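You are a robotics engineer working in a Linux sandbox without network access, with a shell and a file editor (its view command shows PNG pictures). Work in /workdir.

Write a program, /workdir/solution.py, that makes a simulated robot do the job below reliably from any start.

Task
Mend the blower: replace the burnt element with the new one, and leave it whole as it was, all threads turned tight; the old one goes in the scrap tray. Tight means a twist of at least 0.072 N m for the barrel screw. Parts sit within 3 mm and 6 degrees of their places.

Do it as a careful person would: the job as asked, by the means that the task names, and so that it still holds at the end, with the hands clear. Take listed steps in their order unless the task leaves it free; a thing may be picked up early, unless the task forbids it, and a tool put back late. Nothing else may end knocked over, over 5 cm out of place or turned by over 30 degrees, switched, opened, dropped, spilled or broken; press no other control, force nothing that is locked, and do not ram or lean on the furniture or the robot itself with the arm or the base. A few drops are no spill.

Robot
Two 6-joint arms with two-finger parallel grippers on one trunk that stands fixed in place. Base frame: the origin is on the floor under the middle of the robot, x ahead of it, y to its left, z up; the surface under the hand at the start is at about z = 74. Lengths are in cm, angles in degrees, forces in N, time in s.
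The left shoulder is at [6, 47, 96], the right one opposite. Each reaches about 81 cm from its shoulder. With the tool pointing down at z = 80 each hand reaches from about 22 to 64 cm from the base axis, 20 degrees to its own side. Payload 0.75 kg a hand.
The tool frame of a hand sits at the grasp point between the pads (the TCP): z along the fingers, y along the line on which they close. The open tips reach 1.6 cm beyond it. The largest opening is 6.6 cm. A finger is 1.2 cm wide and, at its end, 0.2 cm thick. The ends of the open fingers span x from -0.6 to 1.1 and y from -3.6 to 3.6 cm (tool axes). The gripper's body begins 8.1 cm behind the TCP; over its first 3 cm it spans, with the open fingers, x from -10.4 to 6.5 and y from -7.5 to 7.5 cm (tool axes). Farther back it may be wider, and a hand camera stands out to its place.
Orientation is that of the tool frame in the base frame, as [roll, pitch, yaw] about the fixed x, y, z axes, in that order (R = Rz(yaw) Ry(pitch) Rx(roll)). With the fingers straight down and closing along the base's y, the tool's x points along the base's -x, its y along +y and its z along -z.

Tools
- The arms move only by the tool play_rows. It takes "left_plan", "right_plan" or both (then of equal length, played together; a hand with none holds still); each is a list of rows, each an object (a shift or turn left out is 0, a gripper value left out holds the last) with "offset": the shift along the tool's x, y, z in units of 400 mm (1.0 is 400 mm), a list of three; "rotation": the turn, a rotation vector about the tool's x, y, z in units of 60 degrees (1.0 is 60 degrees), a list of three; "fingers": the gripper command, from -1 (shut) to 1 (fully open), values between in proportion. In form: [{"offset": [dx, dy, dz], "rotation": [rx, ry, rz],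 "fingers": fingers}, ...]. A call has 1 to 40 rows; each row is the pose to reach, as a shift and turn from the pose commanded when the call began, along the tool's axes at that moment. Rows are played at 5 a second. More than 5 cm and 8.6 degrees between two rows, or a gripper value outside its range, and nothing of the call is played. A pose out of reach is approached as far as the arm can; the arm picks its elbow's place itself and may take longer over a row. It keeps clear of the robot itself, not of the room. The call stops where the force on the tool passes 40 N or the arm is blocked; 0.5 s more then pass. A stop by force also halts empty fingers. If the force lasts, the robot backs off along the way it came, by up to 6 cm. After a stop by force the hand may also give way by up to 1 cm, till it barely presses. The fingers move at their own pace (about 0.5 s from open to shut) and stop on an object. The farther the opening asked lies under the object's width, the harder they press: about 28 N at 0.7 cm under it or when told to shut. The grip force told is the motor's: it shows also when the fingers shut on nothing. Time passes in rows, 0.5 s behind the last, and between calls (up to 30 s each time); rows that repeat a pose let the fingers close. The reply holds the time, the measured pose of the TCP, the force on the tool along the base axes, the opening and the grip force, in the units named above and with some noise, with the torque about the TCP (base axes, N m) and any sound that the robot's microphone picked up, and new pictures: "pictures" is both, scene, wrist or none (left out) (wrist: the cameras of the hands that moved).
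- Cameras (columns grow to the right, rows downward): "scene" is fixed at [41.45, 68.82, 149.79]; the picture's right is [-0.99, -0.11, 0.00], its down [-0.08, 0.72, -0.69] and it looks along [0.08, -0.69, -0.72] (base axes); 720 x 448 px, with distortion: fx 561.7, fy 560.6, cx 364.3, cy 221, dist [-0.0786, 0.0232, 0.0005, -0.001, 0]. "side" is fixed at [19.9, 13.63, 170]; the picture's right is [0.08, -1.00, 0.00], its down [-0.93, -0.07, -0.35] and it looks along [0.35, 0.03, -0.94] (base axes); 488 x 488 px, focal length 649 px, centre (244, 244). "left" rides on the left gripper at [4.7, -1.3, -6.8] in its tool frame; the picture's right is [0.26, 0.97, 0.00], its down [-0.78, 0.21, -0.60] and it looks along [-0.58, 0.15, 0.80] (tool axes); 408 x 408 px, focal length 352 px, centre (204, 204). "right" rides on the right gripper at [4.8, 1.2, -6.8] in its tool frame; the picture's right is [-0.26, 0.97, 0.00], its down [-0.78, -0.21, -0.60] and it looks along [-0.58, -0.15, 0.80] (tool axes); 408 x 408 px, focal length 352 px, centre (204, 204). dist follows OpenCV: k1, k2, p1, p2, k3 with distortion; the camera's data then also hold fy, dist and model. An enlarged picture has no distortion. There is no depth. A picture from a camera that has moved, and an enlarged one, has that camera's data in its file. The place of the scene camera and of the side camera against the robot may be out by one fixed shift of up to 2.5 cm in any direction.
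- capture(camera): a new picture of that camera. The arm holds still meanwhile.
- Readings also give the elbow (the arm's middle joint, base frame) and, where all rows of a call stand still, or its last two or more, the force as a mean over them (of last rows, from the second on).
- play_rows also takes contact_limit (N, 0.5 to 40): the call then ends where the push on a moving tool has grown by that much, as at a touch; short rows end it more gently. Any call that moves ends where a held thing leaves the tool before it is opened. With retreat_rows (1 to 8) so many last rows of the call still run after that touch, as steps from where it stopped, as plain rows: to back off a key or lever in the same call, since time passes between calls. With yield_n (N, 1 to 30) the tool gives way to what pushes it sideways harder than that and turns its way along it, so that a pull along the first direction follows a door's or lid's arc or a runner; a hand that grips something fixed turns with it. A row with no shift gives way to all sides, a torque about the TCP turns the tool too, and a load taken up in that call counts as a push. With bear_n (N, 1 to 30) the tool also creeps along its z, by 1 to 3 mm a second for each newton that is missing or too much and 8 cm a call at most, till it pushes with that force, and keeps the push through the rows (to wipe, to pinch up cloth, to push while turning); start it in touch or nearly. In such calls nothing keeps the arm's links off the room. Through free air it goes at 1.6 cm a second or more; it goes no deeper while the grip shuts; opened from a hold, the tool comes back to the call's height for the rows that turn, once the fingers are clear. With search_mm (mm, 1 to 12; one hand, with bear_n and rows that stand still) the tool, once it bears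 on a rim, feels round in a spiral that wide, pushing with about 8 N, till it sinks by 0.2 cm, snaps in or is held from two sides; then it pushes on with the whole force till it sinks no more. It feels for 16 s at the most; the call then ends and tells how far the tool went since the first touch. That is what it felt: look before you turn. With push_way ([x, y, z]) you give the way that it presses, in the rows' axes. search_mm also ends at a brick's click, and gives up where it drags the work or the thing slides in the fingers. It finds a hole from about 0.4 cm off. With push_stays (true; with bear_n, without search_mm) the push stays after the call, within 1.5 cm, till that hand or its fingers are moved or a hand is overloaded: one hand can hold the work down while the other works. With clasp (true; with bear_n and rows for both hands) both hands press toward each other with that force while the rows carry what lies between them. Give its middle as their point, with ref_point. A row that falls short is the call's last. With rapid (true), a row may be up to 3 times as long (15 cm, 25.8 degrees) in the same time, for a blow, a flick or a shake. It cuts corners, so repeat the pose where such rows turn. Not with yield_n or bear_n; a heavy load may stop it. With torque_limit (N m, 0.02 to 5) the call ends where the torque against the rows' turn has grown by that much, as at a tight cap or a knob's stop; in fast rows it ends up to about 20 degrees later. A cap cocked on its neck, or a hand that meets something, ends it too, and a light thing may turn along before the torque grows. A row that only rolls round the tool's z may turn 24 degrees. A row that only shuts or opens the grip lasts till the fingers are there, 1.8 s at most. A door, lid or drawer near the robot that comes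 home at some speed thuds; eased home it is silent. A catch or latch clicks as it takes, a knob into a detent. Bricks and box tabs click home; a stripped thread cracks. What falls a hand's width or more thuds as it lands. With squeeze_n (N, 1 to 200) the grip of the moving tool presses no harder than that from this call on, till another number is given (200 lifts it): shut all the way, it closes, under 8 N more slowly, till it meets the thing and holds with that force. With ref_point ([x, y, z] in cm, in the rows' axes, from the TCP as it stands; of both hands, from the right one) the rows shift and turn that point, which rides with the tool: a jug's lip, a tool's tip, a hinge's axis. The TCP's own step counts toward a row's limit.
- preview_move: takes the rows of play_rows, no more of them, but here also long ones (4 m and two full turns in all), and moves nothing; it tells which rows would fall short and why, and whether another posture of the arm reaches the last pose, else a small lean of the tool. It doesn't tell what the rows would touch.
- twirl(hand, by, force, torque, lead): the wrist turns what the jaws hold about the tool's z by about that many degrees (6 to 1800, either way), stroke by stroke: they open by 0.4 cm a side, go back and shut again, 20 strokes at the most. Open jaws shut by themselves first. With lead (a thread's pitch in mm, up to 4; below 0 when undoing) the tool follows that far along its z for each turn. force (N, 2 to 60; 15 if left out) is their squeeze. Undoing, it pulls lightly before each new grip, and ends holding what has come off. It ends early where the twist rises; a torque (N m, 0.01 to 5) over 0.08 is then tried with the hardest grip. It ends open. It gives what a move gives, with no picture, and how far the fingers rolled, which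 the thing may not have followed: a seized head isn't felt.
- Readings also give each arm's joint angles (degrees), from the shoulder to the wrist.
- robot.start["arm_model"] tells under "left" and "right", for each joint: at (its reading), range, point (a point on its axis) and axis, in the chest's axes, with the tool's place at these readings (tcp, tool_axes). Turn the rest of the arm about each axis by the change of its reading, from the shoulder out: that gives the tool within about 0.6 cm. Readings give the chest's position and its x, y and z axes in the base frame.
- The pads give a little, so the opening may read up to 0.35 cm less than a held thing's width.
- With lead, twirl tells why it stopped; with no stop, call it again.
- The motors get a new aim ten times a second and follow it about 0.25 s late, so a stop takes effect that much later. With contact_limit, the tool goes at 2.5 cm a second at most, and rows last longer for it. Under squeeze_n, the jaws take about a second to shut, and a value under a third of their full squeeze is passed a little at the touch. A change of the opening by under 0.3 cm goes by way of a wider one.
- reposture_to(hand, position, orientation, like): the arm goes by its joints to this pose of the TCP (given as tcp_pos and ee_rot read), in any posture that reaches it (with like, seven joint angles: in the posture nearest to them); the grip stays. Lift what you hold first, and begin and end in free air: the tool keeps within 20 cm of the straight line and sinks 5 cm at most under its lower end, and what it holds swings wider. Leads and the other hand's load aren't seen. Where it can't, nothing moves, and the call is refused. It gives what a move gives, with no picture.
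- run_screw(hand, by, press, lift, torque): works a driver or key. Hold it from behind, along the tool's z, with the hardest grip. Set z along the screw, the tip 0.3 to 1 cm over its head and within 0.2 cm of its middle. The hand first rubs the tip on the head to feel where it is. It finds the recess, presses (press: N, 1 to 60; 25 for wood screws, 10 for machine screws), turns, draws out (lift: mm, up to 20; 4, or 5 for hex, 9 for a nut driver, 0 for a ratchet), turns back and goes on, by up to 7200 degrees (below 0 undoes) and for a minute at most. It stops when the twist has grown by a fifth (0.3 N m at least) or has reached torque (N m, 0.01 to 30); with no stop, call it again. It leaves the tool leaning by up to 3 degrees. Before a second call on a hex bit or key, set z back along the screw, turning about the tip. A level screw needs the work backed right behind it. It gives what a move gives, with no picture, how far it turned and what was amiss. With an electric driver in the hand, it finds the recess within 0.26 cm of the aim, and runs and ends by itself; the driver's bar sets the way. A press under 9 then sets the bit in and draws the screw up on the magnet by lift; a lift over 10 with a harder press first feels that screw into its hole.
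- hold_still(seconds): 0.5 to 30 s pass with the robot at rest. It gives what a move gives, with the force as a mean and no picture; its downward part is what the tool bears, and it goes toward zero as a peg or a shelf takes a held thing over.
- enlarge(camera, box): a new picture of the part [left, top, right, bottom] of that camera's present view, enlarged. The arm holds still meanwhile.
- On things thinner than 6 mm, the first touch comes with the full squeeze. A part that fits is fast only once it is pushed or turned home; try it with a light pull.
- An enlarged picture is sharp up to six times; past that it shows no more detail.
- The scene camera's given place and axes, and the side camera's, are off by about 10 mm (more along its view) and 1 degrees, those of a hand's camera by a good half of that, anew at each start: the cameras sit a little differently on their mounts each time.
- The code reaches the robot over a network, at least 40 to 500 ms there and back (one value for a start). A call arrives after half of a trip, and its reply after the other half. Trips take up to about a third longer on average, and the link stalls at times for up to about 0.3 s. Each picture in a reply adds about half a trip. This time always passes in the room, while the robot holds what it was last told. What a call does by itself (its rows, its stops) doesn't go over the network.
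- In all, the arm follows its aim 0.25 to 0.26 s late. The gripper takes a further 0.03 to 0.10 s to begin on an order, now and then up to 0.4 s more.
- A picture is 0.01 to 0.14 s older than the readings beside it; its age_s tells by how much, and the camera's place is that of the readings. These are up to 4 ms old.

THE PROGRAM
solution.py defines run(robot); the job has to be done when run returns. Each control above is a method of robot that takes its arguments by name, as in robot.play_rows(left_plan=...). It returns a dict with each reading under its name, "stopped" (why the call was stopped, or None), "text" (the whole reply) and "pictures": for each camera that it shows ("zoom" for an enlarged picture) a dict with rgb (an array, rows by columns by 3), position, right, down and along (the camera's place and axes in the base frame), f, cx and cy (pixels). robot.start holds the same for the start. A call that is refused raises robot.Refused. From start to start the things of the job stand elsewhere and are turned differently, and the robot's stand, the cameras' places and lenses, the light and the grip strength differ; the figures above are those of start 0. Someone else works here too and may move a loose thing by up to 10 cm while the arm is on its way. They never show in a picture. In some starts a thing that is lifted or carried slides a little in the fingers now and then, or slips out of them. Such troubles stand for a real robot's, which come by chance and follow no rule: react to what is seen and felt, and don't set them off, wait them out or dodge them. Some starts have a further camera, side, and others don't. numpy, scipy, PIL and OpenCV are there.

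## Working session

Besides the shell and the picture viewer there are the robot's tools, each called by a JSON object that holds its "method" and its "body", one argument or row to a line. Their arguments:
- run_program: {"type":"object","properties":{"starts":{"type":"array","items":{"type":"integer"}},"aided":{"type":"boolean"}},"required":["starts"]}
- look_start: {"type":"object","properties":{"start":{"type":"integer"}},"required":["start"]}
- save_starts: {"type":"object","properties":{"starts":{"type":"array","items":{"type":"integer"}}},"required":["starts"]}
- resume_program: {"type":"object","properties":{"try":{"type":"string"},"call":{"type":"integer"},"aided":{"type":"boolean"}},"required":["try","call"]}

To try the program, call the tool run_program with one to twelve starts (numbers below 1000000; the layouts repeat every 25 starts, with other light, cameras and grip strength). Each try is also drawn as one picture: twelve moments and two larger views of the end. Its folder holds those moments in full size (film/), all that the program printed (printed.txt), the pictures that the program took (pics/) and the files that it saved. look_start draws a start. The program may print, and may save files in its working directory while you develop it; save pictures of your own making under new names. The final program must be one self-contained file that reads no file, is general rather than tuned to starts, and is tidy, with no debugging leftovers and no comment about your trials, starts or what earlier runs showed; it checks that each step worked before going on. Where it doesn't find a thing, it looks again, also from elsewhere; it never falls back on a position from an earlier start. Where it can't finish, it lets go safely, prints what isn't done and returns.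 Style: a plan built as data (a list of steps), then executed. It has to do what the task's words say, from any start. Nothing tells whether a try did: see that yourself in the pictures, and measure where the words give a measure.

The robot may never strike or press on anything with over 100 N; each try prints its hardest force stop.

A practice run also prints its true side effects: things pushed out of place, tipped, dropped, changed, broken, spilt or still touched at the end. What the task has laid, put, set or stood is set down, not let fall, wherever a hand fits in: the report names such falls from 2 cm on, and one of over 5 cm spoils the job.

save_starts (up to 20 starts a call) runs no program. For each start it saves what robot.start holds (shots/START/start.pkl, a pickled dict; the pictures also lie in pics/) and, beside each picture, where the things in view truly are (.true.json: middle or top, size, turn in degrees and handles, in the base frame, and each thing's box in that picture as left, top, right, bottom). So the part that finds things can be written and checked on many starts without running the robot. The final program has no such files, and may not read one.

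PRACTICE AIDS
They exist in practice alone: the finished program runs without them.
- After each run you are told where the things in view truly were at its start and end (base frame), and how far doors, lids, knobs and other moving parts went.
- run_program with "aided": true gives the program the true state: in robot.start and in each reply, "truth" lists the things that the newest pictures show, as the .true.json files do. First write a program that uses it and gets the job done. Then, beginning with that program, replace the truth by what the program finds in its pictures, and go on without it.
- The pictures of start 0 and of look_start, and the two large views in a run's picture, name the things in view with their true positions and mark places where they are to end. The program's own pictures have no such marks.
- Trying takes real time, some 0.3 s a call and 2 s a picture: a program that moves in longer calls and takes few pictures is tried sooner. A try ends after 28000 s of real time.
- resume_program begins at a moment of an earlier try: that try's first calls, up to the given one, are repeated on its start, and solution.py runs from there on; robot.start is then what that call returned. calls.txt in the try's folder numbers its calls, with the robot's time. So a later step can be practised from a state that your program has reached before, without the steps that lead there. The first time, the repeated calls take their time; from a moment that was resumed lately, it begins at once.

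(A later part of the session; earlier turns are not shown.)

View /workdir/pics/b.png

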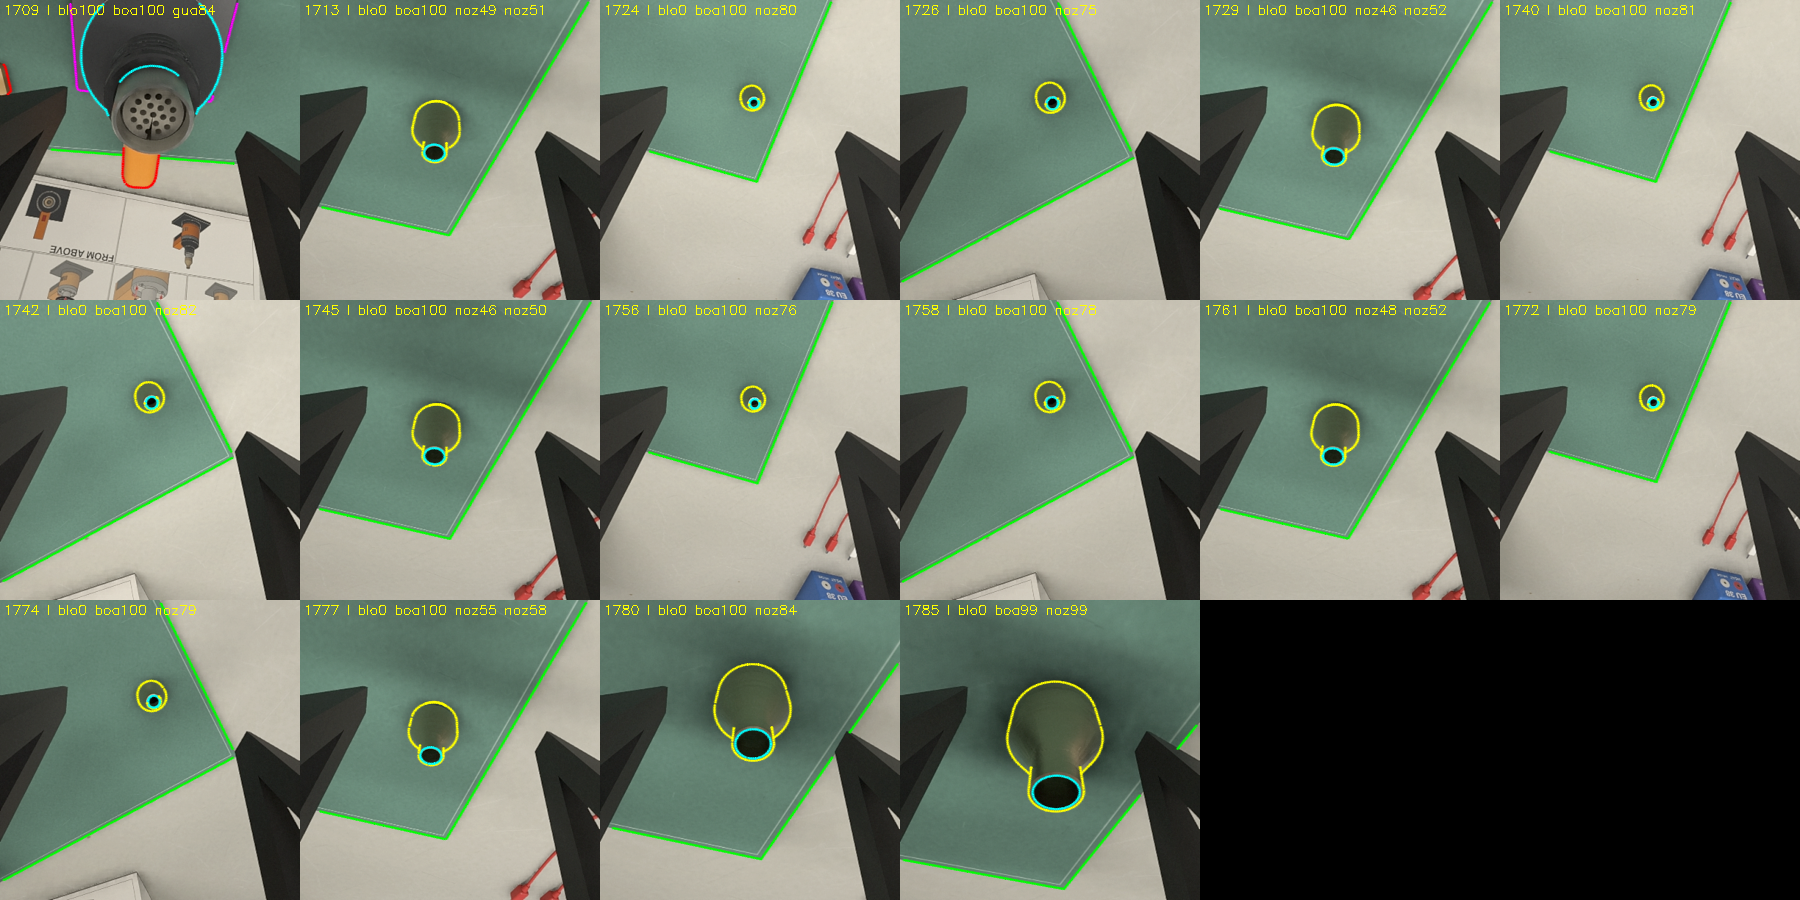

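```bash
cd /workdir; ls; ls dev dev/src; wc -l dev/src/*; cat dev/cfg.json; cat solution.py; cat dev/drive.py
```

```text
dev
pics
runs
shots
solution.py
start0
dev:
S.py
__pycache__
cfg.json
dbg.py
drive.py
drv1.pkl
drv2.pkl
drv3.pkl
ed.py
exp.py
exp_fingers.py
fails.py
fake.py
fing.pkl
fit1.py
fric.py
inner0.pkl
inner1.pkl
kin0.py
lg.sh
lib0.py
lint.py
m1.py
mont.py
outer0.pkl
outer1.pkl
outer2.pkl
play.py
pm.py
q1.py
q2.py
q3.py
rect.py
refit.py
sfm.py
show.py
src
src_bak1
src_bak2
src_bak3
src_bak4
t2.py
t_78.py
t_drv.py
t_drv2.py
t_drv3.py
t_el.py
t_find.py
t_fing.py
t_fric.py
t_fric2.py
t_fric3.py
t_fric4.py
t_fric5.py
t_fric6.py
t_fric7.py
t_fric8.py
t_hand.py
t_heads.py
t_heads2.py
t_holes.py
t_inner.py
t_inner2.py
t_ne.py
t_outer.py
t_outer2.py
t_plays.py
t_plays2.py
t_q.py
t_screws.py
t_seek.py
t_st2.py
t_strokes.py
tips.py
tune.py
x_barrel.py
x_fric.py
x_fric2.py

dev/src:
a_motion.py
b_arm.py
c_shapes.py
d_models.py
e_vision.py
f_world.py
g_room.py
h_look.py
i_hands.py
j_job.py
   211 dev/src/a_motion.py
   207 dev/src/b_arm.py
   117 dev/src/c_shapes.py
   120 dev/src/d_models.py
   187 dev/src/e_vision.py
   262 dev/src/f_world.py
    72 dev/src/g_room.py
   222 dev/src/h_look.py
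   361 dev/src/i_hands.py
   421 dev/src/j_job.py
  2180 total
{"verb":1}
exec(open('/workdir/dev/S.py').read()); exec(open('/workdir/dev/dbg.py').read()); exec(open('/workdir/dev/drive.py').read())
CFG=json.load(open('/workdir/dev/cfg.json'))
globals().update(CFG.get('set',{}))
class Done(Exception): pass
import builtins
LOGF=open('log.txt','w',buffering=1); NOTES=[]
def print(*a,**k):
    builtins.print(*a,file=LOGF,**k)
    if a and str(a[0]).startswith(('Setback','Not done','The blower','LEFT','END','TROUBLE')): NOTES.append('@%d '%CALLS[0]+' '.join(map(str,a))[:110])
_attempt=Job.attempt; NEXT=[0]; T0=time.time()
def attempt(self,action,*args):
    step=(action,*args); k=NEXT[0]; own=k<len(PLAN) and PLAN[k]==step
    if own and k>=CFG.get('end',99) or time.time()-T0>CFG.get('cap',3300): raise Done
    print('STEP',k if own else '-',action,*args,'call',CALLS[0],'t',self.link.readings['time'],'real',round(time.time()-T0),flush=True)
    r=_attempt(self,action,*args)
    if r is None and own: NEXT[0]+=1
    dump(self,'c%d.pkl'%CALLS[0],step=NEXT[0],trouble=r is not None)
    open('states.txt','a').write('%s %s c%d.pkl\n'%(self.link.readings['time'],','.join(map(str,self.link.readings['left_tcp_pos'])),CALLS[0]))
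    if r is not None:
        import traceback; print('   at',' > '.join('%s:%d'%(f.name,f.lineno) for f in traceback.extract_tb(r.__traceback__)[1:] if f.name!='g'),'call',CALLS[0])
    elif TRUTH and args and args[0] in TN: compare(self,'blower',args[0])
    if r is not None and CFG.get('halt'): print('TROUBLE',r); raise Done
    return r
Job.attempt=attempt
_run=run
def run(robot):
    VERB[0]=CFG.get('verb',1); print('wall',time.strftime('%H:%M:%S')); job=None
    try:
        if robot.start['time']==0 and CFG.get('exp0'):
            exec(open('/workdir/dev/'+CFG['exp0']).read(),globals()); return experiment(Job(robot))
        if robot.start['time']==0: return _run(robot)
        if 'state' in CFG: name=glob.glob('/workdir/runs/'+CFG['state'])[0]
        else:
            key='%s %s '%(robot.start['time'],','.join(map(str,robot.start['left_tcp_pos'])))
            name=[os.path.dirname(f)+'/'+l.split()[2] for f in sorted(glob.glob('/workdir/runs/*/states.txt')) for l in open(f) if l.startswith(key)][-1]
        S=pickle.load(open(name,'rb')); job=restore(Job,robot,name); NEXT[0]=CFG.get('step',S.get('step')); print('resumed',name)
        if CFG.get('exp'):
            exec(open('/workdir/dev/'+CFG['exp']).read(),globals()); return experiment(job)
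        if S.get('trouble'): job.attempt('recover')
        print('LEFT',list(execute(job,PLAN[NEXT[0]:])))
    except Done: pass
    finally:
        savelog(); print('END call',CALLS[0],'real',round(time.time()-T0),'wall',time.strftime('%H:%M:%S'),'cpu',round(time.process_time()),'cwd',os.getcwd(),'MB',__import__('resource').getrusage(0).ru_maxrss//1024,{k:np.round(v).tolist() for k,v in SPENT.items()}); builtins.print('\n'.join(NOTES if len(NOTES)<9 else NOTES[:4]+['...']+NOTES[-4:]))
```

```bash
cd /workdir; cat dev/src/a_motion.py dev/src/b_arm.py
```

```text
"""Mends the hand blower: strips it, swaps the burnt element and builds it up again.

Lengths are in cm and angles in degrees. Poses are (position, rotation matrix) in the base frame.
"""
import collections
import functools
import itertools

import cv2
import numpy as np
from scipy.spatial import cKDTree
from scipy.spatial.transform import Rotation

UPRIGHT = X, Y, Z = np.eye(3)
ORIGIN = np.zeros(3)


class Trouble(Exception):
    """A step did not work. It may name steps that have to be done before it is tried again."""

    def __init__(self, what, first=()):
        super().__init__(what)
        self.first = first


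# ---------------------------------------------------------------- geometry

def vec(*values):
    return np.array(values, float)


def norm(v):
    return float(np.linalg.norm(v))


def unit(v):
    v = np.asarray(v, float)
    return v / np.maximum(np.linalg.norm(v, axis=-1, keepdims=True), 1e-9)


def turn(rotvec):
    """The matrix of a rotation vector."""
    return cv2.Rodrigues(np.radians(np.asarray(rotvec, float)))[0]


def rotvec(R):
    return Rotation.from_matrix(R).as_rotvec(degrees=True)


def orthonormal(R):
    u, _, v = np.linalg.svd(np.asarray(R, float))
    return u @ v


def frame(z, x):
    """Axes with this z, and an x as near to the given one as can be."""
    z = unit(z)
    x = unit(x - z * np.dot(x, z))
    return np.array([x, np.cross(z, x), z]).T


def swing(a, b):
    """The smallest rotation that takes direction a to direction b."""
    a, b = unit(a), unit(b)
    axis = np.cross(a, b)
    return turn(unit(axis) * np.degrees(np.arctan2(norm(axis), a @ b)))


def angle_between(a, b):
    return float(np.degrees(np.arccos(np.clip(unit(a) @ unit(b), -1, 1))))


def along(line, way):
    """That direction of a line which is nearer to the given way."""
    return line if line @ way >= 0 else -line


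def heading(angle):
    return vec(np.cos(np.radians(angle)), np.sin(np.radians(angle)), 0)


def bearing(v):
    return float(np.degrees(np.arctan2(v[1], v[0])))


def wrap(angle, period=360):
    return (angle + period / 2) % period - period / 2


def downward(camera_side):
    """Fingers straight down, with the hand camera toward this bearing."""
    return frame(-Z, heading(camera_side))


# ---------------------------------------------------------------- arms

# What is learnt of an arm: its joints' zero offsets, their flex under weight,
# the place of the camera on the hand, and a local shift and turn of the hand.
OFFSETS, FLEX, MOUNT, LOCAL = (slice(k, k + 6) for k in (0, 6, 12, 18))
ARM_ERRORS = 24


class Link:
    """Passes calls on to the robot, and keeps the newest readings and what was heard."""

    def __init__(self, robot):
        self.robot = robot
        self.readings = robot.start
        self.sounds = []

    def call(self, name, **arguments):
        try:
            reply = getattr(self.robot, name)(**arguments)
        except self.robot.Refused as refusal:
            raise Trouble(f"a call was refused: {refusal}") from refusal
        if "left_tcp_pos" in reply:
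            self.readings = reply
        self.sounds += [line for line in reply["text"].splitlines() if line.startswith("heard")]
        return reply

    def heard(self, sound):
        return any(sound in line for line in self.sounds)


class Chain:
    """Kinematics of the six joints of an arm."""

    JOINTS = [0, 1, 3, 4, 5, 6]

    def __init__(self, start, side):
        model = start["arm_model"][side]
        chest = np.array(start["chest position"], float).round(0)
        self.home = np.array(model["at"])[self.JOINTS]
        self.limits = np.array(model["range"])[self.JOINTS]
        self.points = np.array(model["point"])[self.JOINTS] + chest
        self.axes = unit(np.array(model["axis"])[self.JOINTS])
        self.tcp = np.array(model["tcp"]) + chest
        self.tool_axes = orthonormal(np.array(model["tool_axes"]).T)
        self.shoulder, elbow, wrist = self.points[[1, 2, 4]]
        self.wrist = self.tool_axes.T @ (wrist - self.tcp)
        self.lengths = norm(elbow - self.shoulder), norm(wrist - elbow)
        self.zeros = np.zeros(6)
        self.zeros[:3] = self.home[:3] - vec(self.axes[0, 2] * bearing(wrist - self.shoulder),
                                             0, angle_between(elbow - self.shoulder, wrist - elbow))
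        self.zeros[1] -= np.degrees(np.arctan2((elbow - self.shoulder) @ heading(bearing(wrist - self.shoulder)),
                                               (elbow - self.shoulder)[2]))

    def links(self, q):
        """The tool's pose, and a point on and the direction of each joint's axis."""
        R, t, points, axes = np.eye(3), np.zeros(3), [], []
        for point, axis, angle in zip(self.points, self.axes, q - self.home):
            points.append(R @ point + t)
            axes.append(R @ axis)
            step = turn(axis * angle)
            t = t + R @ (point - step @ point)
            R = R @ step
        return R @ self.tcp + t, R @ self.tool_axes, np.array(points), np.array(axes)

    def forward(self, q):
        return self.links(q)[:2]

    def jacobian(self, q):
        p, _, points, axes = self.links(q)
        return np.vstack([np.radians(np.cross(axes, p - points).T), axes.T])

    def solve(self, p, R, near=None):
        """Joint angles for a pose, elbow up; None if it is out of reach.

        Of the two wrist postures it takes the one nearer to the given angles, else the unflipped.
        """
        wrist = p + R @ self.wrist - self.shoulder
        reach = norm(wrist)
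        upper, fore = self.lengths
        if not 20 < reach < upper + fore - 0.02:
            return None
        bend = np.degrees(np.arccos((reach ** 2 - upper ** 2 - fore ** 2) / (2 * upper * fore)))
        lift = np.degrees(np.arctan2(wrist[2], np.hypot(*wrist[:2]))
                          + np.arcsin(fore * np.sin(np.radians(bend)) / reach))
        q = vec(self.axes[0, 2] * bearing(wrist), 90 - lift, bend, 0, 0, 0) + self.zeros
        _, plain, _, axes = self.links(q)
        basis = frame(axes[3], np.cross(axes[4], axes[3]))
        M = basis.T @ R @ plain.T @ basis
        first, pitch = np.degrees([np.arctan2(M[1, 2], M[0, 2]), np.arccos(np.clip(M[2, 2], -1, 1))])
        last = np.degrees(np.arctan2(M[2, 1], -M[2, 0])) * np.sign(axes[5] @ axes[3])
        postures = [vec(first, pitch, last), vec(wrap(first + 180), -pitch, wrap(last + 180))]
        if near is None:
            q[3:] = min(postures, key=lambda w: abs(w[0]))
        else:
            postures = [near[3:] + wrap(w - near[3:]) for w in postures]
            q[3:] = min(postures, key=lambda w: norm(w - near[3:]))
        return self.polish(p, R, q)

    def polish(self, p, R, q, damping=1e-5):
        for _ in range(2):
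            at, axes = self.forward(q)
            J = self.jacobian(q)
            q = q + np.linalg.solve(J.T @ J + damping * np.eye(6),
                                    J.T @ np.r_[p - at, rotvec(R @ axes.T)])
        return q

    def allows(self, q, margin=3):
        return q is not None and bool(np.all(q > self.limits[:, 0] + margin)
                                      and np.all(q < self.limits[:, 1] - margin))

    def gravity(self, q):
        """The weight that each joint bears, as a lever arm of the hand's weight."""
        p, R, points, axes = self.links(q)
        masses = [(1, 1.2, (points[1] + points[2]) / 2), (2, 1.0, (points[2] + points[4]) / 2),
                  (5, 1.0, p + R @ vec(-1.5, 0, -12))]
        return np.array([sum(mass * axes[j] @ np.cross(at - points[j], -Z)
                             for last, mass, at in masses if j <= last) for j in range(6)])


class Arm:
    """One arm, moved in true poses: its readings are corrected by what its camera has seen.

    The joints trail their command by the sag under gravity and by a band of friction.
    The arm tracks that lead and adds it to what it commands.
    """

    SAG = vec(0, -0.013, -0.0104, -0.01, -0.012, 0)
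    FRICTION = vec(0.15, 0.27, 0.2, 0.12, 0.15, 0.14)
    FRICTION_UNDER_LOAD = vec(0, 0.0056, 0.0025, 0, 0.003, 0)
    OPENING = 6.6

    def __init__(self, link, side):
        self.link, self.side = link, side
        self.chain = Chain(link.robot.start, side)
        self.play_state = np.zeros(6)
        self.errors = np.zeros(ARM_ERRORS)

    def read(self, name):
        return self.link.readings[f"{self.side}_{name}"]

    @property
    def gap(self):
        return self.read("finger_gap")

    @property
    def q(self):
        """The joint angles as read, refined with the pose as read."""
        coarse = np.array(self.read("joint angles"))[Chain.JOINTS]
        p, R = self.chain.forward(coarse)
        axes = Rotation.from_euler("xyz", self.read("ee_rot"), degrees=True).as_matrix()
        weight = vec(5, 5, 5, 1, 1, 1)
        J = self.chain.jacobian(coarse) * weight[:, None]
        miss = np.r_[self.read("tcp_pos") - p, rotvec(axes @ R.T)] * weight
        return coarse + np.linalg.solve(J.T @ J + np.eye(6), J.T @ miss)

    def pose_at(self, q, errors=None):
        errors = self.errors if errors is None else errors
        p, R = self.chain.forward(q + errors[OFFSETS] + errors[FLEX] * self.chain.gravity(q))
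        return p + errors[LOCAL][:3], turn(errors[LOCAL][3:]) @ R

    def pose(self):
        return self.pose_at(self.q)

    def point(self, in_tool):
        p, R = self.pose()
        return p + R @ in_tool

    def joints_for(self, p, R, near=None):
        """The readings at which the tool truly has this pose; None if it cannot."""
        errors = self.errors
        q = self.chain.solve(p - errors[LOCAL][:3], turn(-errors[LOCAL][3:]) @ R, near)
        if q is None:
            return None
        q = q - errors[OFFSETS] - errors[FLEX] * self.chain.gravity(q)
        return q if self.chain.allows(q) and q[2] > 14 else None

    def reach(self, p, R, near=None):
        q = self.joints_for(p, R, near)
        if q is None:
            raise Trouble(f"the {self.side} arm cannot reach {np.round(p, 1)}")
        return q

    def leaned(self, p, R, about):
        """The axes nearest to R with which a point of the tool reaches p.

        The wrist has to stay within reach of the shoulder, and of the elbow at its lowest.
        """
        chain, offsets = self.chain, self.errors[OFFSETS]
        (upper, fore), outward = chain.lengths, p + R @ (chain.wrist - about) - chain.shoulder
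        lowest = chain.limits[1, 1] - 4.2 + offsets[1] - chain.zeros[1]
        bounds = [(chain.shoulder, (upper + fore) * np.cos(np.radians(19 + offsets[2]) / 2) - 0.12)]
        if angle_between(outward, Z) > lowest:
            bounds.append((chain.shoulder + upper * turn(unit(np.cross(Z, outward)) * lowest) @ Z, fore))
        for centre, most in bounds:
            lever, back = R @ (chain.wrist - about), centre - p
            cosine = (back @ back + lever @ lever - most ** 2) / (2 * norm(back) * norm(lever))
            spare = np.degrees(np.arccos(np.clip(cosine, -1, 1))) - angle_between(lever, back)
            R = turn(unit(np.cross(lever, back)) * max(-spare, 0)) @ R
        return R

    def lead(self, q):
        """The middle and the half width of the band in which the command may lie at rest."""
        weight = self.chain.gravity(q)
        return self.SAG * weight, self.FRICTION + self.FRICTION_UNDER_LOAD * np.abs(weight)

    def command(self, q, play_state):
        sag, band = self.lead(q)
        return q + sag + band * play_state

    def send(self, rows, **options):
        """Plays rows, and returns whether they ended on the torque; any other stop is a trouble."""
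        stop = self.link.call("play_rows", **{f"{self.side}_plan": rows}, **options)["stopped"]
        if stop:
            sag, band = self.lead(self.q)
            self.play_state = np.clip(-sag / band, -1.2, 1.2)
            if "torque grew" not in stop:
                raise Trouble(f"the {self.side} arm {stop}")
        return bool(stop)

    def play(self, path, free=True):
        """Plays one call along these joint angles. Not free: the tool may lean on something."""
        start = self.q
        origin, axes = last = self.chain.forward(self.command(start, self.play_state))
        state = np.zeros(6) if free else self.play_state
        anchor, rows = start, []
        for q in path:
            moves = np.abs(q - anchor) > 0.03
            way = np.sign(q - anchor)
            state = np.where(moves & (state * way < 1), way, state)
            anchor = np.where(moves, q, anchor)
            p, R = self.chain.forward(self.command(q, state))
            spin = rotvec(last[1].T @ R)
            parts = int(np.ceil(max(norm(p - last[0]) / 4.8, norm(spin) / 8.3, 1e-6)))
            for share in np.arange(1, parts + 1) / parts:
                rows.append({"offset": (axes.T @ (last[0] + (p - last[0]) * share - origin) / 40).tolist(),
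                             "rotation": (rotvec(axes.T @ last[1] @ turn(spin * share)) / 60).tolist()})
            last = p, R
        self.send(rows)
        end = self.q
        self.play_state = state + (path[-1] - end) / self.lead(end)[1]
        if free:
            driven = (np.abs(end - start) > 0.08) | (np.ptp(path, axis=0) > 1)
            likely = np.where(driven, np.where(state, state, np.sign(end - start)), np.clip(self.play_state, -1, 1))
            self.play_state += (0.4 if len(path) == 1 else 0.7) * (likely - self.play_state)

    def follow(self, path):
        """Plays a path of any length."""
        for part in np.array_split(np.array(path), int(np.ceil(len(path) / 22))):
            self.play(list(part))

    def line(self, p, R, about, step):
        """A joint path on which a point of the tool goes straight to p."""
        q = self.q
        p0, R0 = self.pose_at(q)
        p0 = p0 + R0 @ about
        spin = rotvec(R @ R0.T)
        count = int(np.ceil(max(norm(p - p0) / step, norm(spin) / 6.5, 1e-6)))
        path = []
        for share in np.arange(1, count + 1) / count:
            at = p0 + (p - p0) * share
            axes = self.leaned(at, turn(spin * share) @ R0, about)
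            q = self.reach(at - axes @ about, axes, q)
            path.append(q)
        return path

    def move(self, p, R, about=ORIGIN, step=3.0):
        self.follow(self.line(p, R, about, step))

    def sweep(self, target):
        """Goes to these joint angles, all joints together."""
        q = self.q
        probes = [self.chain.forward(q + (target - q) * share) for share in np.linspace(0, 1, 13)]
        pace = max(max(norm(a[0] - b[0]) / 3.4, norm(rotvec(a[1].T @ b[1])) / 6.5)
                   for a, b in zip(probes, probes[1:]))
        count = int(np.ceil(12 * pace + 1e-6))
        self.follow([q + (target - q) * k / count for k in range(1, count + 1)])

    def nudge(self, p, R, about=ORIGIN, free=True):
        """One small step that puts a point of the tool at p, with as few joints as it takes."""
        q = self.q
        at, axes = self.pose_at(q)
        R, lever = self.leaned(p, R, about), axes @ about
        J = self.chain.jacobian(q)
        J[:3] += np.radians(np.cross(J[3:].T, lever).T)
        weight = vec(1, 1, 0.5, 0.06, 0.06, 0.06)
        miss = np.r_[p - at - lever, rotvec(R @ axes.T)] * weight
        J = J * weight[:, None]
        used = np.ones(6, bool)
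        while True:
            step = np.zeros(6)
            step[used] = np.linalg.solve(J[:, used].T @ J[:, used] + 4e-4 * np.eye(used.sum()), J[:, used].T @ miss)
            slight = np.where(used, np.abs(step) * np.maximum(np.linalg.norm(J, axis=0), 0.2), np.inf)
            if slight.min() > 0.045 or used.sum() == 1:
                break
            used[slight.argmin()] = False
        self.play([q + step], free)

    def push(self, by):
        """Sends the tool this much beyond where it is, whatever holds it; returns how far it went."""
        p, R = self.pose()
        self.nudge(p + by, R, free=False)
        return (self.pose()[0] - p) @ unit(by)

    def settle(self, p, R, about=ORIGIN, within=0.08, tries=8):
        """Brings a point of the tool to p, within this distance sideways."""
        R = self.leaned(p, R, about)
        for _ in range(tries):
            at, axes = self.pose()
            miss = p - at - axes @ about
            if norm(miss[:2]) < within and abs(miss[2]) < 0.12 + within and norm(rotvec(R @ axes.T)) < 1.2:
                break
            self.nudge(p, R, about)

    def go(self, p, R, about=ORIGIN, within=0.15, step=3.0):
        self.move(p, R, about, step)
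        self.settle(p, R, about, within)

    def roll(self, by, step=22, **options):
        """Turns the last joint alone; positive is clockwise, seen from behind the hand."""
        count = int(np.ceil(abs(by) / step + 1e-6))
        return self.send([{"rotation": [0, 0, by * k / count / 60]} for k in range(1, count + 1)], **options)

    def set_fingers(self, opening, rows=2, **options):
        self.send([{"fingers": 2 * min(opening / self.OPENING, 1) - 1}] * rows, **options)
```

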